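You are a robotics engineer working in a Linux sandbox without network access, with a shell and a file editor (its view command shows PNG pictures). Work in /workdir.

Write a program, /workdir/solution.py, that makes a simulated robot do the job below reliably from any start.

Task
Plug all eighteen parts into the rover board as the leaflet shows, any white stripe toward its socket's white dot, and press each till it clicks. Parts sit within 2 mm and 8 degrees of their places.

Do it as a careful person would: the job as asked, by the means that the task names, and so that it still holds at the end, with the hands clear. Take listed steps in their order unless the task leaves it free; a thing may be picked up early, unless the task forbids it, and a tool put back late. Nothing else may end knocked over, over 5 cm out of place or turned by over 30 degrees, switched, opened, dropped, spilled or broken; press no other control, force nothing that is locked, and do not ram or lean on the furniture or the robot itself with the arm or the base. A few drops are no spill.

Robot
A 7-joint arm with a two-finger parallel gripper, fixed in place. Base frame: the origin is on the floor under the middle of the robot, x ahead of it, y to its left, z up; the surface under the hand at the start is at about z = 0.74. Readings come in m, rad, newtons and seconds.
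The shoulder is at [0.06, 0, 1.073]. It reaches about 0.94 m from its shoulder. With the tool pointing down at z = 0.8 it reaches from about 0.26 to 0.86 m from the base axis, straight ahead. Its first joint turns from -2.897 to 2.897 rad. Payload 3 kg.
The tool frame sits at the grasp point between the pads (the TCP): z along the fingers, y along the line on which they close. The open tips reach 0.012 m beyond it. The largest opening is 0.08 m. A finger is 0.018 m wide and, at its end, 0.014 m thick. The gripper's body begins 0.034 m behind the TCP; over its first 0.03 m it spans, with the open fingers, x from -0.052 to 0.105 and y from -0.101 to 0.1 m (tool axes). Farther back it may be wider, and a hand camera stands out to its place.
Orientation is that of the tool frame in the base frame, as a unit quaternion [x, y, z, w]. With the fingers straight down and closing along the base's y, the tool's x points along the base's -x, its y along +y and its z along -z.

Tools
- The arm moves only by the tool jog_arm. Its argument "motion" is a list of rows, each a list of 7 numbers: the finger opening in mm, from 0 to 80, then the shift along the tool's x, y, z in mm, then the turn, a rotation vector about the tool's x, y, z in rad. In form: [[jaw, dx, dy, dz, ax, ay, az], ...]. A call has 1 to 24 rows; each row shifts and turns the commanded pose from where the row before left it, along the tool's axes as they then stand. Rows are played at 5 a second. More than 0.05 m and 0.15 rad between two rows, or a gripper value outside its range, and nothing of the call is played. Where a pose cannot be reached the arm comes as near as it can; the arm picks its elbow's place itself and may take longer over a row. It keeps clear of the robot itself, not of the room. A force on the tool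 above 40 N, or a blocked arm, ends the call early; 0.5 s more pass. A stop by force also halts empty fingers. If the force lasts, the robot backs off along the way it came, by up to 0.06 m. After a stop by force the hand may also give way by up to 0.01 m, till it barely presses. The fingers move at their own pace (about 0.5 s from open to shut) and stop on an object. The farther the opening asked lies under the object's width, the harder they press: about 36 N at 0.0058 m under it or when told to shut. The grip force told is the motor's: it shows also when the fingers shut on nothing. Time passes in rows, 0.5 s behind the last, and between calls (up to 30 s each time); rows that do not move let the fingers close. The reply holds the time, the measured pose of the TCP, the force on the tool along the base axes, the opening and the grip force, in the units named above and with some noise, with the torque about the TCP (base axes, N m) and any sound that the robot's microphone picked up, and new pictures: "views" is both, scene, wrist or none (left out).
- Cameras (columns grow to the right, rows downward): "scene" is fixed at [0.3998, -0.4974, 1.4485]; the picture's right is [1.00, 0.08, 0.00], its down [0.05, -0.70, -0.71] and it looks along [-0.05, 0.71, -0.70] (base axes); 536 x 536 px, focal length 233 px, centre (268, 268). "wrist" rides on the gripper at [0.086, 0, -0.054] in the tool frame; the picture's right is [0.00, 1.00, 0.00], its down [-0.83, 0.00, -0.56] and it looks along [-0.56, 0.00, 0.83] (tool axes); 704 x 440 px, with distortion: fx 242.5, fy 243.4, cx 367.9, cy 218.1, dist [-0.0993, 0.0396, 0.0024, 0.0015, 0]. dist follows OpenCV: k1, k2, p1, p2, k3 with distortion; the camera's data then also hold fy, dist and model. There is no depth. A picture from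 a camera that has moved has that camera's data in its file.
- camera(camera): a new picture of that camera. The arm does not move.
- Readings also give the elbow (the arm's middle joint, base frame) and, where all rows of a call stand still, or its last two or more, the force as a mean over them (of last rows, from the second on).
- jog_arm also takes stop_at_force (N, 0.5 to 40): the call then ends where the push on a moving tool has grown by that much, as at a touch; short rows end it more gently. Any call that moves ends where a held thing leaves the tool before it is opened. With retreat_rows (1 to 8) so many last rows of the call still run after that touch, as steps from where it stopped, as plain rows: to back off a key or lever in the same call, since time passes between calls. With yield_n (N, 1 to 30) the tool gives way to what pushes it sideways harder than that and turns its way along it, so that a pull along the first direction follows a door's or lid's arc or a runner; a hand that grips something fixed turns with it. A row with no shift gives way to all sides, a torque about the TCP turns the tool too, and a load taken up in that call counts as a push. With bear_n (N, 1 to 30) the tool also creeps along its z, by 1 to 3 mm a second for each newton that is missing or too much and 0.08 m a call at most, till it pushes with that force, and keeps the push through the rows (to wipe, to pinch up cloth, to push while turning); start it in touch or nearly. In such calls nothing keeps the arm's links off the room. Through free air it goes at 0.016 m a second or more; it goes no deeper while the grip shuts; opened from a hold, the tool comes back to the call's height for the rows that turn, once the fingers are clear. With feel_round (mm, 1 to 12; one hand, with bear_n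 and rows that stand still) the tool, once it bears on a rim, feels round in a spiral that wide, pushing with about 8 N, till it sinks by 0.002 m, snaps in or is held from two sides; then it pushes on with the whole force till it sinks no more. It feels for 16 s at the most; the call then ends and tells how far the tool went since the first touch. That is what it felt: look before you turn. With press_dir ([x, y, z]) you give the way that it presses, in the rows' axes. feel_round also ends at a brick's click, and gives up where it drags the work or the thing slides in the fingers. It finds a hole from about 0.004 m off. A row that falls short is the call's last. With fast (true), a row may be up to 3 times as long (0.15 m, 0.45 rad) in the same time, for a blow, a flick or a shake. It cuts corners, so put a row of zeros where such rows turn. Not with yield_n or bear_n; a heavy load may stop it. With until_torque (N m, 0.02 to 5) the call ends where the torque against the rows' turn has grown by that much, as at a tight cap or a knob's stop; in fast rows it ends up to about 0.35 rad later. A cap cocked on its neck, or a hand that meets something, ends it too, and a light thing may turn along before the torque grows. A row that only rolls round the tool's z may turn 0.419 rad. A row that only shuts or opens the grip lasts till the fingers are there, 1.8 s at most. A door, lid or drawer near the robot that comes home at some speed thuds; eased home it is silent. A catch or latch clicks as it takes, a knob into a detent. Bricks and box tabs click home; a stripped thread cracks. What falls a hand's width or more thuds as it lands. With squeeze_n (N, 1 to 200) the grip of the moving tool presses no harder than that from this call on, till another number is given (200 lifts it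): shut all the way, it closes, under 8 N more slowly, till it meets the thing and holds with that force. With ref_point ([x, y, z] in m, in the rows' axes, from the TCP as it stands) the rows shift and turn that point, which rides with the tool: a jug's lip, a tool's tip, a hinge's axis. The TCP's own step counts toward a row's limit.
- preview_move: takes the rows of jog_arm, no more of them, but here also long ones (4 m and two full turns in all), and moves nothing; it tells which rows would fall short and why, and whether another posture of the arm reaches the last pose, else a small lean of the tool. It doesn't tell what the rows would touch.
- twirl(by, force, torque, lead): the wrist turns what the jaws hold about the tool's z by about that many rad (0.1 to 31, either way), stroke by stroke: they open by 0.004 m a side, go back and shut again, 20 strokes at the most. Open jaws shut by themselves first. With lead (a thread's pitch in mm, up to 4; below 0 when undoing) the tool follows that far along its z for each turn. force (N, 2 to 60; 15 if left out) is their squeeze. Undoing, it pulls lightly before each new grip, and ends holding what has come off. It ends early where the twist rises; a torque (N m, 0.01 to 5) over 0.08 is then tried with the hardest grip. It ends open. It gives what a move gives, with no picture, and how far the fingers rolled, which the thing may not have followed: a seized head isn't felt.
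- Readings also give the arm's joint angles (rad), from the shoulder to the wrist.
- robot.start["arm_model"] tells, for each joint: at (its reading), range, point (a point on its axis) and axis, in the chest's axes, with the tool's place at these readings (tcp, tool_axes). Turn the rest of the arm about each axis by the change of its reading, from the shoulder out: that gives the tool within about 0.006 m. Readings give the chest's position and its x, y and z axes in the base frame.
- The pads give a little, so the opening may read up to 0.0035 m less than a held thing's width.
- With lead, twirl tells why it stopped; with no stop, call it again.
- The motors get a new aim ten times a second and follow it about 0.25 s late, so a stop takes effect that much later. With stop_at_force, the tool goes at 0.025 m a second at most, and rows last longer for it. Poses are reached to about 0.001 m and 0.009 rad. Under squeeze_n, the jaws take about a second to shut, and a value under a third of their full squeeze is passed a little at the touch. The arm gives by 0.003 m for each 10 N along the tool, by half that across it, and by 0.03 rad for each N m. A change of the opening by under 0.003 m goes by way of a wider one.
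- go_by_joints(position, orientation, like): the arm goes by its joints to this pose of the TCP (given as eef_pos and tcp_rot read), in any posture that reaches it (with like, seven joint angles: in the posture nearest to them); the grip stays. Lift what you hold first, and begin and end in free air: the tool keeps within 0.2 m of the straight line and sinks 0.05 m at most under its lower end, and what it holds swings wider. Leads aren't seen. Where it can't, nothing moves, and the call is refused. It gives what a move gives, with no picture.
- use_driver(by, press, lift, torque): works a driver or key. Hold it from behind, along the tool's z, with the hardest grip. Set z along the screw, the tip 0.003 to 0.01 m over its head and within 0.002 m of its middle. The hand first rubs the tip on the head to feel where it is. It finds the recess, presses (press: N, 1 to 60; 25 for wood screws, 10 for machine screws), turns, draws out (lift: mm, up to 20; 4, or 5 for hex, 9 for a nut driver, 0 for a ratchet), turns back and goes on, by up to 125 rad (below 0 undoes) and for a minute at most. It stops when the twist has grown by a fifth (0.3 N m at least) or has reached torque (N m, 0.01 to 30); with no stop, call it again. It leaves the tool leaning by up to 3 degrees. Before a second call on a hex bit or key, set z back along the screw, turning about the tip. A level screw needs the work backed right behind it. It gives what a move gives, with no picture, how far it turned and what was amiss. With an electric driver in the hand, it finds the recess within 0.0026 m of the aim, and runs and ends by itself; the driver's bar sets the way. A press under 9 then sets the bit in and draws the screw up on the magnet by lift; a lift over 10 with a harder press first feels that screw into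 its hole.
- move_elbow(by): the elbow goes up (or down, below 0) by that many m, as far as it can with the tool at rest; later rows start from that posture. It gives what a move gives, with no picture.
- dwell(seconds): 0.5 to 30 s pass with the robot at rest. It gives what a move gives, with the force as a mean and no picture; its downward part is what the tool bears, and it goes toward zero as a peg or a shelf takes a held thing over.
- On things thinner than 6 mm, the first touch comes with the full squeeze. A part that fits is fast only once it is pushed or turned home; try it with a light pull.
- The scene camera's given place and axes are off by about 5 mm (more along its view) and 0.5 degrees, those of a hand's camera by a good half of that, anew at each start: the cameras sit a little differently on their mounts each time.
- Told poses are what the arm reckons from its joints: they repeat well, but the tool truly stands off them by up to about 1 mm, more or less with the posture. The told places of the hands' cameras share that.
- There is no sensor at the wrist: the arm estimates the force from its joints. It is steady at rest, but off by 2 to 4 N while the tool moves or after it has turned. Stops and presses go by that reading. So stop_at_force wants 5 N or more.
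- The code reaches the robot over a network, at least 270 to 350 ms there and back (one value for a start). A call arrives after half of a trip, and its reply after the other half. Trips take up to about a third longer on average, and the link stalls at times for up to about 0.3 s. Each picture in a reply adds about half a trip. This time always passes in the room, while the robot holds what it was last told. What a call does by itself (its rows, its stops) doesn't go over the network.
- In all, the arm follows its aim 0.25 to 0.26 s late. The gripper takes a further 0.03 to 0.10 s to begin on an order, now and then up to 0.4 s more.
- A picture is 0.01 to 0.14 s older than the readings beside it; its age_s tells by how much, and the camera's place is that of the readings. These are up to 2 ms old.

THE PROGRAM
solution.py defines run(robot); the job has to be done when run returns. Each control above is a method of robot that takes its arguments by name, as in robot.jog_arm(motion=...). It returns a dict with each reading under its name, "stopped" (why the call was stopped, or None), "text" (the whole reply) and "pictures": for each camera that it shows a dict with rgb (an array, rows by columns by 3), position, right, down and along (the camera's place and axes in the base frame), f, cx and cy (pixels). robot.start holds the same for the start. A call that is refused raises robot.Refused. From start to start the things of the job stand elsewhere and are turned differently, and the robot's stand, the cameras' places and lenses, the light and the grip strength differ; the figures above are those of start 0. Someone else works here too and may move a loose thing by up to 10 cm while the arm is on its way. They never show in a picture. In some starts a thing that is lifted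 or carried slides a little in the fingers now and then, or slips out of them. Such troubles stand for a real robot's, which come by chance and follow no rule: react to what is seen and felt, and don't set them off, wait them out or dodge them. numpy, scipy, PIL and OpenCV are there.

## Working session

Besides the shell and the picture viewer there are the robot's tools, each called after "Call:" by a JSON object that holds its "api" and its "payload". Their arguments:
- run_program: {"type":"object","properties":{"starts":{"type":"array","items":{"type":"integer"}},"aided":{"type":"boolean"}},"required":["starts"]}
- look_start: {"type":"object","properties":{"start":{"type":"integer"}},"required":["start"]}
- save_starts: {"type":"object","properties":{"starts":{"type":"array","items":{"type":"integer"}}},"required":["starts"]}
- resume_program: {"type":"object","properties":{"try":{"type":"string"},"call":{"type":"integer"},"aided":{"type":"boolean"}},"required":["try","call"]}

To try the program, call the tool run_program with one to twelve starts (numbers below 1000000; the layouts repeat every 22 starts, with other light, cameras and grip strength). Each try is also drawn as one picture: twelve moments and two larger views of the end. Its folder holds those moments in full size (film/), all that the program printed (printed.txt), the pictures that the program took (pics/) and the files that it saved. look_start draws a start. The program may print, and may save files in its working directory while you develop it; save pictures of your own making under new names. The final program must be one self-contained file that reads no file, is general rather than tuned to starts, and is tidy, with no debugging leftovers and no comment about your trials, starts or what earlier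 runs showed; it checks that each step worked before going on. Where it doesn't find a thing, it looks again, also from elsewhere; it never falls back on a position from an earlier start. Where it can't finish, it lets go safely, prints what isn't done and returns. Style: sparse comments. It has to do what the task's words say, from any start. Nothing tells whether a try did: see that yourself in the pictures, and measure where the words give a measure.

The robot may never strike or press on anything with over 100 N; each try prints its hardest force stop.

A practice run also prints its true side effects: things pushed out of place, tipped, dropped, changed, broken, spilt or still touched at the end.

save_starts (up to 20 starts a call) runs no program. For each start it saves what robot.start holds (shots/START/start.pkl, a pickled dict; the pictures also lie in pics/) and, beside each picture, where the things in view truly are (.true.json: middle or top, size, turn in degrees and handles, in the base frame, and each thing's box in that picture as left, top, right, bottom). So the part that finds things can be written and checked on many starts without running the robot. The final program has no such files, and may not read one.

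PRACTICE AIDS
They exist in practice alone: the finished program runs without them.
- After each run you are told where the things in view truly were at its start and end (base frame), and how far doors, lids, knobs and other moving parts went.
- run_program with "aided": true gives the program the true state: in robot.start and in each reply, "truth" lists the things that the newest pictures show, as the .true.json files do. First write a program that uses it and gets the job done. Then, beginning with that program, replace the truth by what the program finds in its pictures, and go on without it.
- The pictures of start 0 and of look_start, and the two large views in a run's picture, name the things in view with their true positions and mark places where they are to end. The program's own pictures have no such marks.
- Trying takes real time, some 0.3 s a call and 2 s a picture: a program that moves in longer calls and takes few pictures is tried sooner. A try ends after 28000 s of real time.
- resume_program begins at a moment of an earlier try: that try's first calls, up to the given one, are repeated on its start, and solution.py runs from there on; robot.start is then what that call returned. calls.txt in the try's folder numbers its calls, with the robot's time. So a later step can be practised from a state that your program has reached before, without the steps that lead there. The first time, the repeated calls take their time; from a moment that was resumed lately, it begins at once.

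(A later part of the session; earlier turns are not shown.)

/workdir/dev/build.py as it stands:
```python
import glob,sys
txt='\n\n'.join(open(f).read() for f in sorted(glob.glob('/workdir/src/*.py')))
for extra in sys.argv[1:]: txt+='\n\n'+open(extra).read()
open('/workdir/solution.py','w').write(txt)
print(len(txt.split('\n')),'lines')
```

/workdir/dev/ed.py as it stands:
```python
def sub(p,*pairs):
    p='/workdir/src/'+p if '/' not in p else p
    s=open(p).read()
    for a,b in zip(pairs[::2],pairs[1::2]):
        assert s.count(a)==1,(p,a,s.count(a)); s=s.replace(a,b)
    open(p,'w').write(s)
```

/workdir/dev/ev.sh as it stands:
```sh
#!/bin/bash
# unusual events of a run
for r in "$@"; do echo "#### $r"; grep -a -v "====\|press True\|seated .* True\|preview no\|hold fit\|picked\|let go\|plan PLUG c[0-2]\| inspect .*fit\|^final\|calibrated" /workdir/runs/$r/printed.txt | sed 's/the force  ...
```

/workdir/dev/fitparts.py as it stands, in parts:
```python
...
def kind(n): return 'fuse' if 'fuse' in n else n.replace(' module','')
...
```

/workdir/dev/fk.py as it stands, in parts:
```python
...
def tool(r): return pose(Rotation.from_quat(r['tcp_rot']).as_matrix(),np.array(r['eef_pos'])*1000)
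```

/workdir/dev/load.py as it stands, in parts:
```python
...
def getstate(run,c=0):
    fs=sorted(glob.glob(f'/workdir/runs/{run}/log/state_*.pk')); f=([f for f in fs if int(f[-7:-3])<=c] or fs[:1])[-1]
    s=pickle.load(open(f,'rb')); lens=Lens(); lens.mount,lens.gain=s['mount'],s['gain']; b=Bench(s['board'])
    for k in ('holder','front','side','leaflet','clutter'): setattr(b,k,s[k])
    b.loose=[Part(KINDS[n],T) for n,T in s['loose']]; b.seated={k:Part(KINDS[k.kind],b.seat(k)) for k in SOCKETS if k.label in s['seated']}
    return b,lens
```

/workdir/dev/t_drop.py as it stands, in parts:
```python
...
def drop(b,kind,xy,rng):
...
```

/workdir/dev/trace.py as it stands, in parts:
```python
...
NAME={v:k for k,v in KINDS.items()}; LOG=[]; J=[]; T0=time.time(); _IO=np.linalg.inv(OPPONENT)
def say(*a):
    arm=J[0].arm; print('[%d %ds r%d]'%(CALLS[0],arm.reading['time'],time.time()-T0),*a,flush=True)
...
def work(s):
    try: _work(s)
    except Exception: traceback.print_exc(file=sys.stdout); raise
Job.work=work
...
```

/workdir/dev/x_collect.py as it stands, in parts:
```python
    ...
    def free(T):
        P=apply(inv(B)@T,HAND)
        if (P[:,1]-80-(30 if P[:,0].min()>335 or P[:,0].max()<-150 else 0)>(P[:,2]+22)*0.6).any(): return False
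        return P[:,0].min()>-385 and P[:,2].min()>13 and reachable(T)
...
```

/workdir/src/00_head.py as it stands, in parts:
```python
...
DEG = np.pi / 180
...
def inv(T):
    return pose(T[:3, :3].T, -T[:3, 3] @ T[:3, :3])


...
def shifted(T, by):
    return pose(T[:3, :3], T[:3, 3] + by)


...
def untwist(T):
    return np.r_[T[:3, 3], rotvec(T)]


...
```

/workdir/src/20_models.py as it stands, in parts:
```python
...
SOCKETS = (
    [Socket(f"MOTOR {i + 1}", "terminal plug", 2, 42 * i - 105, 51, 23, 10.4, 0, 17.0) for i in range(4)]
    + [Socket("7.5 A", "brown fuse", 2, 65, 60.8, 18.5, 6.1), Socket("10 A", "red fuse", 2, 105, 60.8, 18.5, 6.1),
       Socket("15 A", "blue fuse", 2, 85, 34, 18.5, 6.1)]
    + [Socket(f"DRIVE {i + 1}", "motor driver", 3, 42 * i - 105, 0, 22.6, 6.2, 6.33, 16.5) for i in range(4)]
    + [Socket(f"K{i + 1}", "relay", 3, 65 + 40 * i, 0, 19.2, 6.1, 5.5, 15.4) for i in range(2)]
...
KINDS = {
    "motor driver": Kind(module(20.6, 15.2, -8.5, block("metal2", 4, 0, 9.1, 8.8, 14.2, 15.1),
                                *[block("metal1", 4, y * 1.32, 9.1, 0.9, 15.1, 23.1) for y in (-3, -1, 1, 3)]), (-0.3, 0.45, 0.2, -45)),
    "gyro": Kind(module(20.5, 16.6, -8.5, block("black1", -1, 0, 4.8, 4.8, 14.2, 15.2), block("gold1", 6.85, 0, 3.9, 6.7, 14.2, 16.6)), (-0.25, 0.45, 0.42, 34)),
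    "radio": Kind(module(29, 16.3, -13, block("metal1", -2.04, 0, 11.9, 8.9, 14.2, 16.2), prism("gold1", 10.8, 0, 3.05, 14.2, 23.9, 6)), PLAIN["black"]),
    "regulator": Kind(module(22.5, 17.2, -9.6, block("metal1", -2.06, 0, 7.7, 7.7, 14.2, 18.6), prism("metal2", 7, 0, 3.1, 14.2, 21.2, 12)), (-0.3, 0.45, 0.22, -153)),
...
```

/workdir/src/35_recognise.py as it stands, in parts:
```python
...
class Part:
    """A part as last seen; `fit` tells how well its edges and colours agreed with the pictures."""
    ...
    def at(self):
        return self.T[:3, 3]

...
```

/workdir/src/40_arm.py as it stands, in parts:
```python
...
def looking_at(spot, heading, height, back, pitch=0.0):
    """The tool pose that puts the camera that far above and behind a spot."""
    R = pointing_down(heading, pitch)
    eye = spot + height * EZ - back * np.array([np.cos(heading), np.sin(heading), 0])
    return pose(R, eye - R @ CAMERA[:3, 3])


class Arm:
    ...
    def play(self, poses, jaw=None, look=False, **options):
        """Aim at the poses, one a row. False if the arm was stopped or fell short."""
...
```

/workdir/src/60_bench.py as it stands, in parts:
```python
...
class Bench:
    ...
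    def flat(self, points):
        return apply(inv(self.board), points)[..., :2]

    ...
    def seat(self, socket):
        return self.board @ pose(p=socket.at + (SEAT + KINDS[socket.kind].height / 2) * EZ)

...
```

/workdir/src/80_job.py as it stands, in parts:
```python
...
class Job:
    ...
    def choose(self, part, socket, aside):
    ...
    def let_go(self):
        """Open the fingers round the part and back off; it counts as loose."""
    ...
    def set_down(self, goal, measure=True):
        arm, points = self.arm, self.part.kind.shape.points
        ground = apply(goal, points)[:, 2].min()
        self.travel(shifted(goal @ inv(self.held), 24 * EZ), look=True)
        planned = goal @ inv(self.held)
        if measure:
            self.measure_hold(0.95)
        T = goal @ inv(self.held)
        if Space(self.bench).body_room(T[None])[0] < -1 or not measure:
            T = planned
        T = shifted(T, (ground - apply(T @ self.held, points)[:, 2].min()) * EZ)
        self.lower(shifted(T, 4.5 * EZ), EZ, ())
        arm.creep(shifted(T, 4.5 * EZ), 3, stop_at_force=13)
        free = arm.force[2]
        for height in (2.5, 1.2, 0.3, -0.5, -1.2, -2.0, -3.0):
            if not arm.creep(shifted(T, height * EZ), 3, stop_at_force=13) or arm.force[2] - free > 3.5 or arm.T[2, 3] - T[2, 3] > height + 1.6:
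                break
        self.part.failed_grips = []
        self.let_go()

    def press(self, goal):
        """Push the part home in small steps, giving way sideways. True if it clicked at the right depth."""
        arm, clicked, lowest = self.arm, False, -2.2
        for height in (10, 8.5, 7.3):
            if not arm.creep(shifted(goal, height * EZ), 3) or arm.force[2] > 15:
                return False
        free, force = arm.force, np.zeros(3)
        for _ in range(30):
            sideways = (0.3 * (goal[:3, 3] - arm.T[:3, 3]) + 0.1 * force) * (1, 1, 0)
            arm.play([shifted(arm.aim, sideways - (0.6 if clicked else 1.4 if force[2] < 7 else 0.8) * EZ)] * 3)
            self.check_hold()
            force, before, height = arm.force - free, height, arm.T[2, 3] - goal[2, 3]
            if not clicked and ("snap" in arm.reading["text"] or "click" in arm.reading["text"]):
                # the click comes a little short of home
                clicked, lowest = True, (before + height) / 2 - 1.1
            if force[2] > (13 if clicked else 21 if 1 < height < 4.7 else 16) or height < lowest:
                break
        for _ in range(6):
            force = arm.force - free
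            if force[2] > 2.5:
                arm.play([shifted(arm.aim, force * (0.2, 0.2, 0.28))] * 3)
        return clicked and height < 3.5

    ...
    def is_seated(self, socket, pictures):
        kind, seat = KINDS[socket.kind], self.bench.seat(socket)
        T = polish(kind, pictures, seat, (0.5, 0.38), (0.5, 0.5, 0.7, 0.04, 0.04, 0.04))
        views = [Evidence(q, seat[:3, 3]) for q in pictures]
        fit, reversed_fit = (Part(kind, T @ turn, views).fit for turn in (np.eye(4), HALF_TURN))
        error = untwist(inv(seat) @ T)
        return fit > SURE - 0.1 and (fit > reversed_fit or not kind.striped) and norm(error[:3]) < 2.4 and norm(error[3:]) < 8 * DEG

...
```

```bash
cd /workdir/dev; python3 - <<'E'
from ed import sub
sub('80_job.py',"""        self.part.failed_grips = []
        self.let_go()

    def press""","""        self.relieve(free)
        self.part.failed_grips = []
        self.let_go()

    def relieve(self, free):
        \"\"\"Take the load off the hand, so that it doesn't spring when it opens.\"\"\"
        arm = self.arm
        for _ in range(6):
            force = arm.force - free
            if force[2] > 2.5:
                arm.play([shifted(arm.aim, force * (0.2, 0.2, 0.28))] * 3)

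    def press""",
"""        free = arm.force[2]
""","""        free = arm.force
""","arm.force[2] - free > 3.5","arm.force[2] - free[2] > 3.5",
"""        for _ in range(6):
            force = arm.force - free
            if force[2] > 2.5:
                arm.play([shifted(arm.aim, force * (0.2, 0.2, 0.28))] * 3)
        return clicked""","""        self.relieve(free)
        return clicked""",
"""        error = untwist(inv(seat) @ T)
""","""        # a thin part shows little of a roll about its length
        error = untwist(inv(seat) @ T) * (1, 1, 1, min(1, kind.size[1] / 8), 1, 1)
""")
E
grep -n "relieve" -A3 ../src/80_job.py | head -30; cat t_drop.py
```

```text
321:        self.relieve(free)
322-        self.part.failed_grips = []
323-        self.let_go()
324-
325:    def relieve(self, free):
326-        """Take the load off the hand, so that it doesn't spring when it opens."""
327-        arm = self.arm
328-        for _ in range(6):
--
350:        self.relieve(free)
351-        return clicked and height < 3.5
352-
353-    def plug(self, socket, seat):
from load import *
def surface(kind):
    P=[]
    for lo,hi in kind.boxes:
        g=np.array(list(itertools.product(*[np.linspace(a,c,max(2,int((c-a)/2.5)+1)) for a,c in zip(lo,hi)])))
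        P.append(g[((g==lo)|(g==hi)).any(1)])
    return np.concatenate(P)
def drop(b,kind,xy,rng):
    top=b.heights(); P=surface(kind)
    def z(R,xy):
        Q=P@R.T; c=np.round(Q[:,:2]+xy-MAP[0]).astype(int); return (top[c[:,1],c[:,0]]-Q[:,2]).max()
    R=Rotation.random(random_state=rng.integers(1e9)).as_matrix(); h=z(R,xy)
    for i in range(1500):
        s=rng.choice((.2,.6,1.5)); R2=rot(rng.normal(size=3)*.06*s)@R; x2=xy+rng.normal(size=2)*.5*s; h2=z(R2,x2)
        if h2<h-1e-3: R,xy,h=R2,x2,h2
    return pose(b.board[:3,:3]@R,b.spot(xy,h))
def work(seed):
    rng=np.random.default_rng(seed); b,_=getstate(['025_start6','025_start9','025_start12'][seed%3]); b.loose=[]
    order=sorted(SOCKETS,key=lambda s:(s.step,KINDS[s.kind].striped)); n=rng.integers(18); s=order[n]
    b.seated={k:Part(KINDS[k.kind],b.seat(k)) for k in order[:n]}; kind=KINDS[s.kind]
    p=Part(kind,drop(b,kind,s.at[:2]+rng.normal(size=2)*14,rng)); b.loose=[p]; p.failed_grips=[]
    job=Job.__new__(Job); job.bench=b; job.rng=rng; home=looking_at(b.board[:3,3],np.arctan2(b.board[1,1],b.board[0,1]),190,110)
    job.arm=type('A',(),dict(aim=home,can_follow=lambda s,x:True))(); t=time.time()
    try: m=job.choose(p,s,False); r='%s%.0f'%('P' if m.final else 'm' if type(m.grip) is Grips else 'p',m.cost)
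    except Trouble: r='\nNONE %d %s %s z%.0f t%.0f\n'%(seed,s.label,b.flat(p.at).round(),p.at[2]-740,p.tilt/DEG)
    print(r,end=' ',flush=True)
if __name__=='__main__':
    import multiprocessing as mp
    mp.Pool(2).map(work,[int(a) for a in sys.argv[1:]] or range(70),1)
```

```bash
cd /workdir/dev; cat > t_drop2.py <<'E'
from t_drop import *
RUNS=['025_start6','025_start9','025_start12','028_start20','028_start21','026_start18','026_start3']
def case(seed):
    rng=np.random.default_rng(seed); b,_=getstate(RUNS[seed%7]); b.loose=[]
    order=sorted(SOCKETS,key=lambda s:(s.step,KINDS[s.kind].striped)); n=rng.integers(18); s=order[n]
    b.seated={k:Part(KINDS[k.kind],b.seat(k)) for k in order[:n]}; kind=KINDS[s.kind]
    side=0 if n<7 and seed%3 else rng.integers(1,4)
    xy=np.array([(s.at[0]+rng.normal()*20,88+rng.random()*12),(rng.uniform(-140,140),-92-rng.random()*25),(-145-rng.random()*25,rng.uniform(-80,80)),(140+rng.random()*25,rng.uniform(-80,80))][side])
    p=Part(kind,drop(b,kind,xy,rng)); b.loose=[p]; p.failed_grips=[]
    job=Job.__new__(Job); job.bench=b; job.rng=rng; home=looking_at(b.board[:3,3],np.arctan2(b.board[1,1],b.board[0,1]),190,110)
    job.arm=type('A',(),dict(aim=home,can_follow=lambda s,x:True))()
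    return job,b,p,s,side
def work(seed):
    job,b,p,s,side=case(seed)
    try: m=job.choose(p,s,False); r='%d%s%.0f'%(side,'P' if m.final else 'm' if type(m.grip) is Grips else 'p',m.cost)
    except Trouble: r='\nNONE %d %s %s z%.0f t%.0f leaflet %s\n'%(seed,s.label,b.flat(p.at).round(),p.at[2]-740,p.tilt/DEG,b.leaflet[0].round())
    print(r,end=' ',flush=True)
if __name__=='__main__':
    import multiprocessing as mp
    mp.Pool(2).map(work,[int(a) for a in sys.argv[1:]] or range(70),1)
E
nproc; timeout 560 python3 t_drop2.py
```

```text
2
2p28 2m36 1m6 3m7 1m19 2p32 2m5 3m24 3m4 3P6 1m6 0p19 1m20 3p40 0p16 3m21 2m8 3m6 2P2 2m8 1m35 3p33 2m7 0m8 1m35 2p20 1m25 3m3 3p24 1m20 1p18 3p38 
NONE 33 GYRO [-153.   43.] z8 t0 leaflet [ 48. 107.]
 0P5 1m16 0p14 1m22 0m10 2m4 0m9 3P1 3p40 3m7 2p40 1p17 2p22 0p17 3m23 2p17 0p19 3p28 2P1 1m8 3m9 3m3 1p30 0m12 3p18 1m5 2m19 1p30 2p13 2m9 2p16 0p32 3m21 3m13 2m10 2P1 2m19 
```

```bash
cd /workdir/dev; python3 - <<'E'
s=open('trace.py').read()
s=s.replace("def say(*a):","_out=open('trace.txt','w'); _print=print\ndef print(*a,**k):\n    _print(*a,file=_out,flush=True)\n    if not str(a[0]).startswith(('[','final')): _print(*a)\ndef say(*a):",1)
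s=s.replace("traceback.print_exc(file=sys.stdout)","print(traceback.format_exc())")
open('trace.py','w').write(s)
s=open('ev.sh').read().replace("/workdir/runs/$r/printed.txt","$(ls /workdir/runs/$r/trace.txt /workdir/runs/$r/printed.txt 2>/dev/null | tail -1)")
open('ev.sh','w').write(s)
E
cat > ev2.sh <<'E'
#!/bin/bash
W=${W:-140} ./ev.sh "$@" | grep -v "plan move c[0-9]\.\|plan move c1[0-9]\|plan PLUG\|survey 18\|seated .* False 1\|holder rise 2\|^all\|end rss\|the arm was stopped on its way" | sed "s/the held thing left the tool.*/SLIP/"
E
chmod +x ev2.sh; python3 build.py trace.py; cd /tmp && python3 -c "
import sys; sys.path.insert(0,'/workdir'); import solution; print('ok')"
```

```text
1946 lines
ok
```

Call:
{"api": "run_program", "payload": {"starts": [62,42,43,23,24,25,26,27,30,33,35,37], "aided": false}}

```text
start 62: the program ran to its end; ended at 2414 s after 1046 calls; force stops 0; side effects: none; picture: runs/029_start62/film.png
truly, at the start (base frame, m): controller module middle [0.272, 0.629, 0.756], turned 157.0 degrees; gyro module middle [0.513, 0.289, 0.757], turned 42.0 degrees; radio module middle [0.437, 0.266, 0.759], turned 89.0 degrees; regulator module middle [0.642, 0.262, 0.751], turned -122.0 degrees; buzzer module middle [0.364, 0.307, 0.749], turned -28.0 degrees; motor driver module middle [0.462, 0.489, 0.748], turned -47.0 degrees; motor driver module middle [0.462, 0.767, 0.751], turned 127.0 degrees; motor driver module middle [0.181, 0.721, 0.751], turned 15.0 degrees; motor driver module middle [0.681, 0.367, 0.751], turned -94.0 degrees; relay middle [0.254, 0.514, 0.751], turned -23.0 degrees; relay middle [0.361, 0.83, 0.751], turned -163.0 degrees; terminal plug middle [0.298, 0.453, 0.75], turned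 -70.0 degrees; terminal plug middle [0.341, 0.371, 0.75], turned -16.0 degrees; terminal plug middle [0.226, 0.743, 0.75], turned -170.0 degrees; terminal plug middle [0.649, 0.406, 0.75], turned 98.0 degrees; brown fuse middle [0.383, 0.668, 0.75], turned 154.0 degrees
truly, at the end (base frame, m): controller module middle [0.448, 0.611, 0.772], turned -57.0 degrees; gyro module middle [0.48, 0.561, 0.773], turned -58.0 degrees; radio module middle [0.505, 0.52, 0.775], turned -58.0 degrees; regulator module middle [0.531, 0.479, 0.775], turned -58.0 degrees; buzzer module middle [0.552, 0.446, 0.773], turned 122.0 degrees; motor driver module middle [0.55, 0.543, 0.776], turned -58.0 degrees; motor driver module middle [0.505, 0.614, 0.775], turned -58.0 degrees; motor driver module middle [0.527, 0.579, 0.776], turned -58.0 degrees; motor driver module middle [0.482, 0.649, 0.775], turned -58.0 degrees; relay middle [0.573, 0.506, 0.775], turned -58.0 degrees; relay middle [0.595, 0.472, 0.775], turned -58.0 degrees; terminal plug middle [0.571, 0.605, 0.774], turned -58.0 degrees; terminal plug middle [0.526, 0.677, 0.773], turned -58.0 degrees; terminal plug middle [0.548, 0.641, 0.774], turned -58.0 degrees; terminal plug middle [0.593, 0.57, 0.774], turned -58.0 degrees; brown fuse middle [0.625, 0.538, 0.773], turned -59.0 degrees
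7.5 A: the arm was stopped on its way
DRIVE 1: it slipped out
RADIO: the arm was stopped on its way
all eighteen parts are plugged in

start 42: the program ran to its end; ended at 2272 s after 929 calls; force stops 0; side effects: none; picture: runs/029_start42/film.png
truly, at the start (base frame, m): controller module middle [0.412, 0.244, 0.749], turned -75.0 degrees; gyro module middle [0.582, 0.302, 0.748], turned 107.0 degrees; radio module middle [0.277, 0.406, 0.748], turned -70.0 degrees; regulator module middle [0.587, 0.447, 0.751], turned 48.0 degrees; buzzer module middle [0.398, 0.552, 0.748], turned -62.0 degrees; motor driver module middle [0.304, 0.721, 0.748], turned 50.0 degrees; motor driver module middle [0.226, 0.668, 0.758], turned -155.0 degrees; motor driver module middle [0.29, 0.679, 0.758], turned -129.0 degrees; motor driver module middle [0.594, 0.502, 0.751], turned -36.0 degrees; relay middle [0.341, 0.347, 0.751], turned 125.0 degrees; relay middle [0.103, 0.818, 0.751], turned -11.0 degrees; terminal plug middle [0.174, 0.802, 0.75], turned 41.0 degrees; terminal plug middle [0.488, 0.368, 0.757], turned -120.0 degrees; terminal plug middle [0.25, 0.452, 0.751], turned -174.0 degrees; terminal plug middle [0.263, 0.612, 0.757], turned -171.0 degrees; brown fuse middle [0.382, 0.578, 0.75], turned -46.0 degrees
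truly, at the end (base frame, m): controller module middle [0.377, 0.681, 0.772], turned -58.0 degrees; gyro module middle [0.409, 0.632, 0.772], turned -57.0 degrees; radio module middle [0.435, 0.59, 0.777], turned -58.0 degrees; regulator module middle [0.461, 0.549, 0.774], turned -57.0 degrees; buzzer module middle [0.482, 0.515, 0.773], turned 122.0 degrees; motor driver module middle [0.479, 0.613, 0.775], turned -58.0 degrees; motor driver module middle [0.457, 0.649, 0.775], turned -58.0 degrees; motor driver module middle [0.434, 0.685, 0.776], turned -58.0 degrees; motor driver module middle [0.412, 0.72, 0.775], turned -58.0 degrees; relay middle [0.503, 0.576, 0.775], turned -57.0 degrees; relay middle [0.524, 0.543, 0.775], turned -58.0 degrees; terminal plug middle [0.455, 0.747, 0.774], turned -57.0 degrees; terminal plug middle [0.523, 0.641, 0.773], turned -58.0 degrees; terminal plug middle [0.5, 0.676, 0.774], turned -58.0 degrees; terminal plug middle [0.478, 0.712, 0.774], turned -57.0 degrees; brown fuse middle [0.554, 0.609, 0.773], turned 123.0 degrees
MOTOR 1: it is wedged on the holder
all eighteen parts are plugged in

start 43: the program ran to its end; ended at 2145 s after 881 calls; force stops 0; side effects: none; picture: runs/029_start43/film.png
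truly, at the start (base frame, m): controller module middle [0.242, 0.292, 0.749], turned -55.0 degrees; gyro module middle [0.45, 0.33, 0.748], turned -58.0 degrees; radio module middle [0.284, 0.534, 0.758], turned 17.0 degrees; regulator module middle [0.297, 0.217, 0.751], turned -17.0 degrees; buzzer module middle [0.015, 0.654, 0.749], turned 52.0 degrees; motor driver module middle [0.179, 0.734, 0.751], turned 134.0 degrees; motor driver module middle [0.054, 0.737, 0.751], turned 69.0 degrees; motor driver module middle [0.194, 0.669, 0.748], turned -55.0 degrees; motor driver module middle [0.441, 0.38, 0.751], turned -85.0 degrees; relay middle [0.141, 0.64, 0.759], turned -90.0 degrees; relay middle [0.274, 0.382, 0.758], turned -149.0 degrees; terminal plug middle [0.178, 0.43, 0.75], turned -102.0 degrees; terminal plug middle [0.255, 0.578, 0.751], turned 74.0 degrees; terminal plug middle [0.039, 0.605, 0.746], turned -52.0 degrees; terminal plug middle [0.12, 0.606, 0.757], turned -172.0 degrees; brown fuse middle [0.113, 0.812, 0.75], turned 27.0 degrees
truly, at the end (base frame, m): controller module middle [0.272, 0.645, 0.772], turned -58.0 degrees; gyro module middle [0.302, 0.597, 0.772], turned -58.0 degrees; radio module middle [0.329, 0.555, 0.776], turned -58.0 degrees; regulator module middle [0.355, 0.514, 0.774], turned -58.0 degrees; buzzer module middle [0.376, 0.481, 0.773], turned 122.0 degrees; motor driver module middle [0.328, 0.649, 0.774], turned -58.0 degrees; motor driver module middle [0.351, 0.614, 0.775], turned -58.0 degrees; motor driver module middle [0.373, 0.578, 0.774], turned -58.0 degrees; motor driver module middle [0.306, 0.685, 0.775], turned -58.0 degrees; relay middle [0.418, 0.508, 0.775], turned -58.0 degrees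; relay middle [0.397, 0.541, 0.775], turned -58.0 degrees; terminal plug middle [0.394, 0.641, 0.773], turned -58.0 degrees; terminal plug middle [0.349, 0.712, 0.774], turned -58.0 degrees; terminal plug middle [0.416, 0.606, 0.773], turned -58.0 degrees; terminal plug middle [0.371, 0.677, 0.774], turned -58.0 degrees; brown fuse middle [0.448, 0.574, 0.773], turned -58.0 degrees
7.5 A: the arm was stopped on its way
all eighteen parts are plugged in

start 23: the program ran to its end; ended at 2031 s after 916 calls; force stops 0; side effects: none; picture: runs/029_start23/film.png
truly, at the start (base frame, m): controller module middle [0.258, 0.673, 0.749], turned 74.0 degrees; gyro module middle [0.453, 0.295, 0.755], turned -18.0 degrees; radio module middle [0.565, 0.225, 0.752], turned 133.0 degrees; regulator module middle [0.429, 0.232, 0.758], turned 142.0 degrees; buzzer module middle [0.368, 0.622, 0.749], turned -63.0 degrees; motor driver module middle [0.34, 0.57, 0.749], turned -47.0 degrees; motor driver module middle [0.634, 0.17, 0.751], turned 108.0 degrees; motor driver module middle [0.343, 0.671, 0.751], turned 159.0 degrees; motor driver module middle [0.374, 0.206, 0.758], turned -119.0 degrees; relay middle [0.542, 0.285, 0.75], turned 157.0 degrees; relay middle [0.485, 0.103, 0.751], turned 137.0 degrees; terminal plug middle [0.309, 0.259, 0.75], turned -176.0 degrees; terminal plug middle [0.423, 0.182, 0.753], turned -149.0 degrees; terminal plug middle [0.184, 0.437, 0.751], turned -149.0 degrees; terminal plug middle [0.422, 0.34, 0.757], turned 109.0 degrees; brown fuse middle [0.298, 0.404, 0.757], turned 19.0 degrees
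truly, at the end (base frame, m): controller module middle [0.413, 0.504, 0.772], turned -58.0 degrees; gyro module middle [0.444, 0.455, 0.772], turned -58.0 degrees; radio module middle [0.47, 0.413, 0.776], turned -58.0 degrees; regulator module middle [0.496, 0.373, 0.774], turned -57.0 degrees; buzzer module middle [0.517, 0.339, 0.773], turned 122.0 degrees; motor driver module middle [0.515, 0.436, 0.776], turned -58.0 degrees; motor driver module middle [0.492, 0.472, 0.775], turned -58.0 degrees; motor driver module middle [0.447, 0.543, 0.775], turned -58.0 degrees; motor driver module middle [0.47, 0.507, 0.775], turned -58.0 degrees; relay middle [0.56, 0.365, 0.775], turned -58.0 degrees; relay middle [0.538, 0.399, 0.775], turned -58.0 degrees; terminal plug middle [0.513, 0.535, 0.773], turned -58.0 degrees; terminal plug middle [0.558, 0.464, 0.774], turned -58.0 degrees; terminal plug middle [0.535, 0.499, 0.774], turned -58.0 degrees; terminal plug middle [0.49, 0.571, 0.773], turned -58.0 degrees; brown fuse middle [0.59, 0.432, 0.773], turned 123.0 degrees
7.5 A: it sits badly in the fingers
all eighteen parts are plugged in

start 24: the program ran to its end; ended at 1682 s after 733 calls; force stops 0; side effects: none; picture: runs/029_start24/film.png
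truly, at the start (base frame, m): controller module middle [0.651, 0.278, 0.749], turned -53.0 degrees; gyro module middle [0.333, 0.293, 0.75], turned 20.0 degrees; radio module middle [0.564, 0.337, 0.752], turned -77.0 degrees; regulator module middle [0.465, 0.375, 0.751], turned -173.0 degrees; buzzer module middle [0.213, 0.436, 0.749], turned 36.0 degrees; motor driver module middle [0.195, 0.796, 0.751], turned 176.0 degrees; motor driver module middle [0.551, 0.268, 0.751], turned 22.0 degrees; motor driver module middle [0.384, 0.364, 0.758], turned 164.0 degrees; motor driver module middle [0.414, 0.163, 0.751], turned 24.0 degrees; relay middle [0.161, 0.528, 0.751], turned -99.0 degrees; relay middle [0.348, 0.727, 0.751], turned -15.0 degrees; terminal plug middle [0.271, 0.766, 0.75], turned -103.0 degrees; terminal plug middle [0.202, 0.646, 0.757], turned 25.0 degrees; terminal plug middle [0.156, 0.746, 0.75], turned -81.0 degrees; terminal plug middle [0.195, 0.475, 0.75], turned 160.0 degrees; brown fuse middle [0.262, 0.561, 0.757], turned -49.0 degrees
truly, at the end (base frame, m): controller module middle [0.378, 0.61, 0.773], turned -58.0 degrees; gyro module middle [0.409, 0.561, 0.773], turned -58.0 degrees; radio module middle [0.435, 0.52, 0.777], turned -58.0 degrees; regulator module middle [0.46, 0.479, 0.775], turned -58.0 degrees; buzzer module middle [0.482, 0.445, 0.773], turned 122.0 degrees; motor driver module middle [0.434, 0.614, 0.775], turned -58.0 degrees; motor driver module middle [0.457, 0.578, 0.775], turned -58.0 degrees; motor driver module middle [0.412, 0.649, 0.775], turned -58.0 degrees; motor driver module middle [0.479, 0.543, 0.775], turned -58.0 degrees; relay middle [0.524, 0.472, 0.775], turned -58.0 degrees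; relay middle [0.503, 0.505, 0.775], turned -58.0 degrees; terminal plug middle [0.478, 0.641, 0.773], turned -58.0 degrees; terminal plug middle [0.5, 0.605, 0.774], turned -58.0 degrees; terminal plug middle [0.523, 0.57, 0.774], turned -58.0 degrees; terminal plug middle [0.455, 0.676, 0.774], turned -58.0 degrees; brown fuse middle [0.554, 0.538, 0.774], turned 122.0 degrees
all eighteen parts are plugged in

start 25: the program ran to its end; ended at 2315 s after 951 calls; force stops 0; side effects: none; picture: runs/029_start25/film.png
truly, at the start (base frame, m): controller module middle [0.283, 0.456, 0.756], turned 168.0 degrees; gyro module middle [0.48, 0.313, 0.747], turned 152.0 degrees; radio module middle [0.588, 0.227, 0.752], turned 173.0 degrees; regulator module middle [0.311, 0.241, 0.751], turned -96.0 degrees; buzzer module middle [0.18, 0.458, 0.749], turned 75.0 degrees; motor driver module middle [0.286, 0.627, 0.748], turned -52.0 degrees; motor driver module middle [0.42, 0.375, 0.748], turned -66.0 degrees; motor driver module middle [0.389, 0.72, 0.751], turned -104.0 degrees; motor driver module middle [0.336, 0.302, 0.761], turned 114.0 degrees; relay middle [0.14, 0.525, 0.748], turned -53.0 degrees; relay middle [0.219, 0.411, 0.748], turned -92.0 degrees; terminal plug middle [0.354, 0.478, 0.753], turned 73.0 degrees; terminal plug middle [0.581, 0.342, 0.75], turned -131.0 degrees; terminal plug middle [0.263, 0.318, 0.75], turned -50.0 degrees; terminal plug middle [0.628, 0.252, 0.75], turned 34.0 degrees; brown fuse middle [0.353, 0.15, 0.743], turned -7.0 degrees
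truly, at the end (base frame, m): controller module middle [0.377, 0.54, 0.772], turned -58.0 degrees; gyro module middle [0.409, 0.49, 0.772], turned -58.0 degrees; radio module middle [0.435, 0.449, 0.777], turned -58.0 degrees; regulator module middle [0.46, 0.408, 0.774], turned -58.0 degrees; buzzer module middle [0.482, 0.375, 0.773], turned 122.0 degrees; motor driver module middle [0.457, 0.508, 0.776], turned -58.0 degrees; motor driver module middle [0.479, 0.472, 0.776], turned -58.0 degrees; motor driver module middle [0.412, 0.579, 0.775], turned -58.0 degrees; motor driver module middle [0.434, 0.543, 0.775], turned -58.0 degrees; relay middle [0.524, 0.401, 0.775], turned -58.0 degrees; relay middle [0.503, 0.435, 0.775], turned -58.0 degrees; terminal plug middle [0.5, 0.535, 0.774], turned -58.0 degrees; terminal plug middle [0.455, 0.606, 0.774], turned -58.0 degrees; terminal plug middle [0.478, 0.57, 0.773], turned -58.0 degrees; terminal plug middle [0.522, 0.5, 0.773], turned -58.0 degrees; brown fuse middle [0.554, 0.467, 0.773], turned 122.0 degrees
MOTOR 4: the arm was stopped on its way
all eighteen parts are plugged in

start 26: the program ran to its end; ended at 2448 s after 1011 calls; force stops 0; side effects: none; picture: runs/029_start26/film.png
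truly, at the start (base frame, m): controller module middle [0.348, 0.515, 0.757], turned -122.0 degrees; gyro module middle [0.455, 0.189, 0.748], turned 155.0 degrees; radio module middle [0.614, 0.328, 0.752], turned -48.0 degrees; regulator module middle [0.525, 0.323, 0.751], turned -34.0 degrees; motor driver module middle [0.302, 0.663, 0.748], turned -53.0 degrees; motor driver module middle [0.409, 0.322, 0.758], turned 141.0 degrees; motor driver module middle [0.339, 0.57, 0.75], turned 19.0 degrees; motor driver module middle [0.328, 0.403, 0.758], turned -144.0 degrees; relay middle [0.45, 0.359, 0.755], turned 111.0 degrees; terminal plug middle [0.593, 0.182, 0.75], turned 140.0 degrees; terminal plug middle [0.351, 0.681, 0.75], turned 100.0 degrees; terminal plug middle [0.35, 0.252, 0.75], turned -114.0 degrees; brown fuse middle [0.345, 0.351, 0.757], turned 143.0 degrees; red fuse middle [0.655, 0.274, 0.75], turned 70.0 degrees; scrap tray middle [0.572, 0.075, 0.751], turned -58.0 degrees; thumb nut middle [0.712, 0.059, 0.822], turned -58.0 degrees
truly, at the end (base frame, m): controller module middle [0.413, 0.575, 0.773], turned -58.0 degrees; gyro module middle [0.444, 0.526, 0.773], turned -58.0 degrees; radio module middle [0.47, 0.484, 0.777], turned -58.0 degrees; regulator module middle [0.496, 0.444, 0.775], turned -58.0 degrees; buzzer module middle [0.517, 0.41, 0.773], turned -58.0 degrees; motor driver module middle [0.515, 0.508, 0.775], turned -58.0 degrees; motor driver module middle [0.447, 0.614, 0.775], turned -57.0 degrees; motor driver module middle [0.492, 0.543, 0.775], turned -58.0 degrees; motor driver module middle [0.47, 0.578, 0.775], turned -58.0 degrees; relay middle [0.559, 0.437, 0.775], turned -58.0 degrees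; relay middle [0.538, 0.47, 0.775], turned -58.0 degrees; terminal plug middle [0.558, 0.535, 0.774], turned -58.0 degrees; terminal plug middle [0.49, 0.642, 0.773], turned -58.0 degrees; terminal plug middle [0.513, 0.606, 0.774], turned -58.0 degrees; terminal plug middle [0.535, 0.57, 0.773], turned -58.0 degrees; brown fuse middle [0.59, 0.503, 0.773], turned -58.0 degrees
MOTOR 4: the arm was stopped on its way
DRIVE 4: the arm was stopped on its way
DRIVE 4: the arm was stopped on its way
all eighteen parts are plugged in

start 27: the program ran to its end; ended at 2066 s after 876 calls; force stops 0; side effects: none; picture: runs/029_start27/film.png
truly, at the start (base frame, m): controller module middle [0.301, 0.466, 0.755], turned 39.0 degrees; gyro module middle [0.468, 0.163, 0.748], turned 165.0 degrees; radio module middle [0.371, 0.631, 0.753], turned 30.0 degrees; regulator module middle [0.467, 0.363, 0.758], turned -64.0 degrees; buzzer module middle [0.64, 0.393, 0.749], turned -53.0 degrees; motor driver module middle [0.361, 0.484, 0.758], turned -100.0 degrees; motor driver module middle [0.467, 0.464, 0.75], turned 40.0 degrees; motor driver module middle [0.61, 0.226, 0.751], turned -82.0 degrees; relay middle [0.24, 0.525, 0.751], turned 175.0 degrees; relay middle [0.679, 0.348, 0.751], turned 42.0 degrees; terminal plug middle [0.207, 0.66, 0.748], turned -119.0 degrees; terminal plug middle [0.386, 0.669, 0.746], turned -141.0 degrees; terminal plug middle [0.282, 0.777, 0.75], turned 123.0 degrees; terminal plug middle [0.55, 0.192, 0.75], turned -30.0 degrees; brown fuse middle [0.25, 0.565, 0.757], turned -116.0 degrees; red fuse middle [0.396, 0.33, 0.757], turned -67.0 degrees
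truly, at the end (base frame, m): controller module middle [0.448, 0.611, 0.773], turned -58.0 degrees; gyro module middle [0.479, 0.561, 0.772], turned -58.0 degrees; radio module middle [0.506, 0.52, 0.777], turned -58.0 degrees; regulator module middle [0.531, 0.479, 0.775], turned -58.0 degrees; buzzer module middle [0.552, 0.445, 0.773], turned -58.0 degrees; motor driver module middle [0.505, 0.614, 0.775], turned -58.0 degrees; motor driver module middle [0.483, 0.649, 0.775], turned -58.0 degrees; motor driver module middle [0.55, 0.543, 0.775], turned -58.0 degrees; motor driver module middle [0.528, 0.578, 0.775], turned -58.0 degrees; relay middle [0.595, 0.472, 0.775], turned -58.0 degrees; relay middle [0.573, 0.506, 0.775], turned -58.0 degrees; terminal plug middle [0.593, 0.57, 0.773], turned -58.0 degrees; terminal plug middle [0.57, 0.606, 0.774], turned -58.0 degrees; terminal plug middle [0.548, 0.642, 0.774], turned -58.0 degrees; terminal plug middle [0.526, 0.676, 0.773], turned -58.0 degrees; brown fuse middle [0.625, 0.539, 0.773], turned -57.0 degrees
all eighteen parts are plugged in

start 30: the program ran to its end; ended at 1965 s after 804 calls; force stops 0; side effects: none; picture: runs/029_start30/film.png
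truly, at the start (base frame, m): controller module middle [0.253, 0.52, 0.757], turned -113.0 degrees; gyro module middle [0.192, 0.633, 0.755], turned -63.0 degrees; radio module middle [0.358, 0.213, 0.752], turned -18.0 degrees; regulator module middle [0.535, 0.386, 0.751], turned 147.0 degrees; buzzer module middle [0.108, 0.716, 0.749], turned 57.0 degrees; motor driver module middle [0.294, 0.753, 0.751], turned -125.0 degrees; motor driver module middle [0.356, 0.32, 0.758], turned -163.0 degrees; motor driver module middle [0.078, 0.756, 0.751], turned -59.0 degrees; motor driver module middle [0.49, 0.375, 0.751], turned -165.0 degrees; relay middle [0.24, 0.395, 0.751], turned -88.0 degrees; relay middle [0.565, 0.434, 0.751], turned 119.0 degrees; terminal plug middle [0.297, 0.416, 0.757], turned 137.0 degrees; terminal plug middle [0.107, 0.599, 0.75], turned 75.0 degrees; terminal plug middle [0.158, 0.838, 0.75], turned -178.0 degrees; terminal plug middle [0.183, 0.479, 0.75], turned -169.0 degrees; brown fuse middle [0.166, 0.524, 0.75], turned 168.0 degrees
truly, at the end (base frame, m): controller module middle [0.342, 0.646, 0.773], turned -58.0 degrees; gyro module middle [0.373, 0.596, 0.772], turned -58.0 degrees; radio module middle [0.399, 0.555, 0.776], turned -58.0 degrees; regulator module middle [0.425, 0.514, 0.774], turned -58.0 degrees; buzzer module middle [0.446, 0.48, 0.773], turned 122.0 degrees; motor driver module middle [0.377, 0.684, 0.775], turned -58.0 degrees; motor driver module middle [0.444, 0.578, 0.775], turned -58.0 degrees; motor driver module middle [0.399, 0.649, 0.774], turned -58.0 degrees; motor driver module middle [0.421, 0.614, 0.775], turned -58.0 degrees; relay middle [0.489, 0.507, 0.775], turned -58.0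 degrees; relay middle [0.467, 0.541, 0.775], turned -58.0 degrees; terminal plug middle [0.42, 0.712, 0.774], turned -58.0 degrees; terminal plug middle [0.487, 0.606, 0.774], turned -58.0 degrees; terminal plug middle [0.442, 0.676, 0.774], turned -58.0 degrees; terminal plug middle [0.465, 0.641, 0.774], turned -58.0 degrees; brown fuse middle [0.519, 0.574, 0.773], turned -58.0 degrees
MOTOR 3: the arm was stopped on its way
DRIVE 4: the arm was stopped on its way
all eighteen parts are plugged in

start 33: the program ran to its end; ended at 1741 s after 763 calls; force stops 0; side effects: none; picture: runs/029_start33/film.png
truly, at the start (base frame, m): controller module middle [0.486, 0.68, 0.749], turned -56.0 degrees; gyro module middle [0.509, 0.153, 0.748], turned -125.0 degrees; radio module middle [0.736, 0.281, 0.752], turned 135.0 degrees; regulator module middle [0.467, 0.216, 0.751], turned -86.0 degrees; buzzer module middle [0.445, 0.525, 0.756], turned -13.0 degrees; motor driver module middle [0.315, 0.449, 0.751], turned -150.0 degrees; motor driver module middle [0.566, 0.193, 0.758], turned -34.0 degrees; motor driver module middle [0.339, 0.613, 0.751], turned 51.0 degrees; motor driver module middle [0.544, 0.431, 0.753], turned 30.0 degrees; relay middle [0.405, 0.319, 0.751], turned -26.0 degrees; relay middle [0.363, 0.393, 0.751], turned -22.0 degrees; terminal plug middle [0.405, 0.704, 0.75], turned 168.0 degrees; terminal plug middle [0.472, 0.593, 0.75], turned 16.0 degrees; terminal plug middle [0.564, 0.381, 0.75], turned -68.0 degrees; brown fuse middle [0.581, 0.253, 0.75], turned 25.0 degrees; red fuse middle [0.501, 0.189, 0.75], turned 83.0 degrees
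truly, at the end (base frame, m): controller module middle [0.554, 0.504, 0.773], turned -58.0 degrees; gyro module middle [0.585, 0.455, 0.772], turned -57.0 degrees; radio module middle [0.611, 0.414, 0.776], turned -57.0 degrees; regulator module middle [0.637, 0.373, 0.775], turned -58.0 degrees; buzzer module middle [0.659, 0.339, 0.772], turned -58.0 degrees; motor driver module middle [0.633, 0.473, 0.776], turned -58.0 degrees; motor driver module middle [0.589, 0.543, 0.776], turned -57.0 degrees; motor driver module middle [0.611, 0.508, 0.774], turned -58.0 degrees; motor driver module middle [0.656, 0.437, 0.775], turned -58.0 degrees; relay middle [0.679, 0.4, 0.775], turned -58.0 degrees; relay middle [0.701, 0.366, 0.775], turned -58.0 degrees; terminal plug middle [0.677, 0.499, 0.773], turned -58.0 degrees; terminal plug middle [0.699, 0.464, 0.774], turned -57.0 degrees; terminal plug middle [0.654, 0.535, 0.773], turned -58.0 degrees; terminal plug middle [0.632, 0.57, 0.773], turned -58.0 degrees; brown fuse middle [0.731, 0.432, 0.773], turned -58.0 degrees
all eighteen parts are plugged in

start 35: the program ran to its end; ended at 2377 s after 1072 calls; force stops 1, the hardest at 40 N; side effects: none; picture: runs/029_start35/film.png
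truly, at the start (base frame, m): controller module middle [0.478, 0.217, 0.756], turned 61.0 degrees; gyro module middle [0.652, 0.224, 0.748], turned -19.0 degrees; radio module middle [0.533, 0.145, 0.759], turned 147.0 degrees; regulator module middle [0.544, -0.115, 0.749], turned -90.0 degrees; buzzer module middle [0.426, 0.072, 0.749], turned -83.0 degrees; motor driver module middle [0.581, 0.074, 0.748], turned 58.0 degrees; motor driver module middle [0.478, -0.051, 0.758], turned 30.0 degrees; motor driver module middle [0.649, -0.203, 0.751], turned -67.0 degrees; motor driver module middle [0.572, 0.034, 0.748], turned -81.0 degrees; relay middle [0.529, 0.357, 0.751], turned -28.0 degrees; relay middle [0.692, 0.227, 0.751], turned 16.0 degrees; terminal plug middle [0.705, 0.284, 0.75], turned 22.0 degrees; terminal plug middle [0.608, -0.333, 0.75], turned -10.0 degrees; terminal plug middle [0.543, 0.398, 0.75], turned 91.0 degrees; terminal plug middle [0.498, 0.055, 0.757], turned -127.0 degrees; brown fuse middle [0.605, 0.175, 0.743], turned 114.0 degrees
truly, at the end (base frame, m): controller module middle [0.649, 0.115, 0.773], turned -103.0 degrees; gyro module middle [0.636, 0.058, 0.772], turned -103.0 degrees; radio module middle [0.625, 0.01, 0.776], turned -103.0 degrees; regulator module middle [0.614, -0.037, 0.774], turned -103.0 degrees; buzzer module middle [0.606, -0.076, 0.773], turned -103.0 degrees; motor driver module middle [0.682, 0.036, 0.775], turned -103.0 degrees; motor driver module middle [0.691, 0.077, 0.775], turned -103.0 degrees; motor driver module middle [0.7, 0.118, 0.775], turned -103.0 degrees; motor driver module middle [0.673, -0.005, 0.775], turned -103.0 degrees; relay middle [0.654, -0.087, 0.775], turned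 -103.0 degrees; relay middle [0.663, -0.048, 0.775], turned -103.0 degrees; terminal plug middle [0.741, 0.066, 0.773], turned -103.0 degrees; terminal plug middle [0.723, -0.016, 0.773], turned -103.0 degrees; terminal plug middle [0.732, 0.025, 0.773], turned -103.0 degrees; terminal plug middle [0.75, 0.106, 0.773], turned -103.0 degrees; brown fuse middle [0.722, -0.061, 0.774], turned 77.0 degrees
10 A: it does not go in
all eighteen parts are plugged in

start 37: the program ran to its end; ended at 2104 s after 880 calls; force stops 0; side effects: none; picture: runs/029_start37/film.png
truly, at the start (base frame, m): gyro module middle [0.273, 0.759, 0.748], turned -150.0 degrees; radio module middle [0.216, 0.575, 0.759], turned 163.0 degrees; regulator module middle [0.387, 0.387, 0.759], turned -72.0 degrees; buzzer module middle [0.291, 0.354, 0.749], turned -81.0 degrees; motor driver module middle [0.263, 0.395, 0.751], turned -122.0 degrees; motor driver module middle [0.321, 0.6, 0.748], turned -109.0 degrees; motor driver module middle [0.184, 0.486, 0.751], turned 121.0 degrees; motor driver module middle [0.525, 0.249, 0.751], turned -61.0 degrees; relay middle [0.23, 0.45, 0.751], turned -38.0 degrees; relay middle [0.2, 0.623, 0.758], turned -151.0 degrees; terminal plug middle [0.197, 0.506, 0.746], turned -59.0 degrees; terminal plug middle [0.475, 0.363, 0.75], turned 88.0 degrees; terminal plug middle [0.196, 0.67, 0.758], turned -177.0 degrees; terminal plug middle [0.44, 0.234, 0.75], turned -97.0 degrees; brown fuse middle [0.331, 0.686, 0.75], turned -90.0 degrees; red fuse middle [0.396, 0.349, 0.757], turned -131.0 degrees
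truly, at the end (base frame, m): controller module middle [0.377, 0.611, 0.772], turned -58.0 degrees; gyro module middle [0.409, 0.561, 0.772], turned -58.0 degrees; radio module middle [0.435, 0.52, 0.776], turned -58.0 degrees; regulator module middle [0.46, 0.479, 0.776], turned -58.0 degrees; buzzer module middle [0.482, 0.445, 0.773], turned 122.0 degrees; motor driver module middle [0.412, 0.65, 0.775], turned -58.0 degrees; motor driver module middle [0.457, 0.578, 0.775], turned -57.0 degrees; motor driver module middle [0.479, 0.543, 0.775], turned -58.0 degrees; motor driver module middle [0.434, 0.614, 0.776], turned -58.0 degrees; relay middle [0.503, 0.505, 0.775], turned -58.0 degrees; relay middle [0.524, 0.472, 0.775], turned -58.0 degrees; terminal plug middle [0.523, 0.57, 0.774], turned -57.0 degrees; terminal plug middle [0.455, 0.677, 0.774], turned -57.0 degrees; terminal plug middle [0.478, 0.641, 0.774], turned -58.0 degrees; terminal plug middle [0.5, 0.606, 0.774], turned -58.0 degrees; brown fuse middle [0.554, 0.538, 0.773], turned -58.0 degrees
MOTOR 4: something is in the way
RADIO: the arm was stopped on its way
all eighteen parts are plugged in
```

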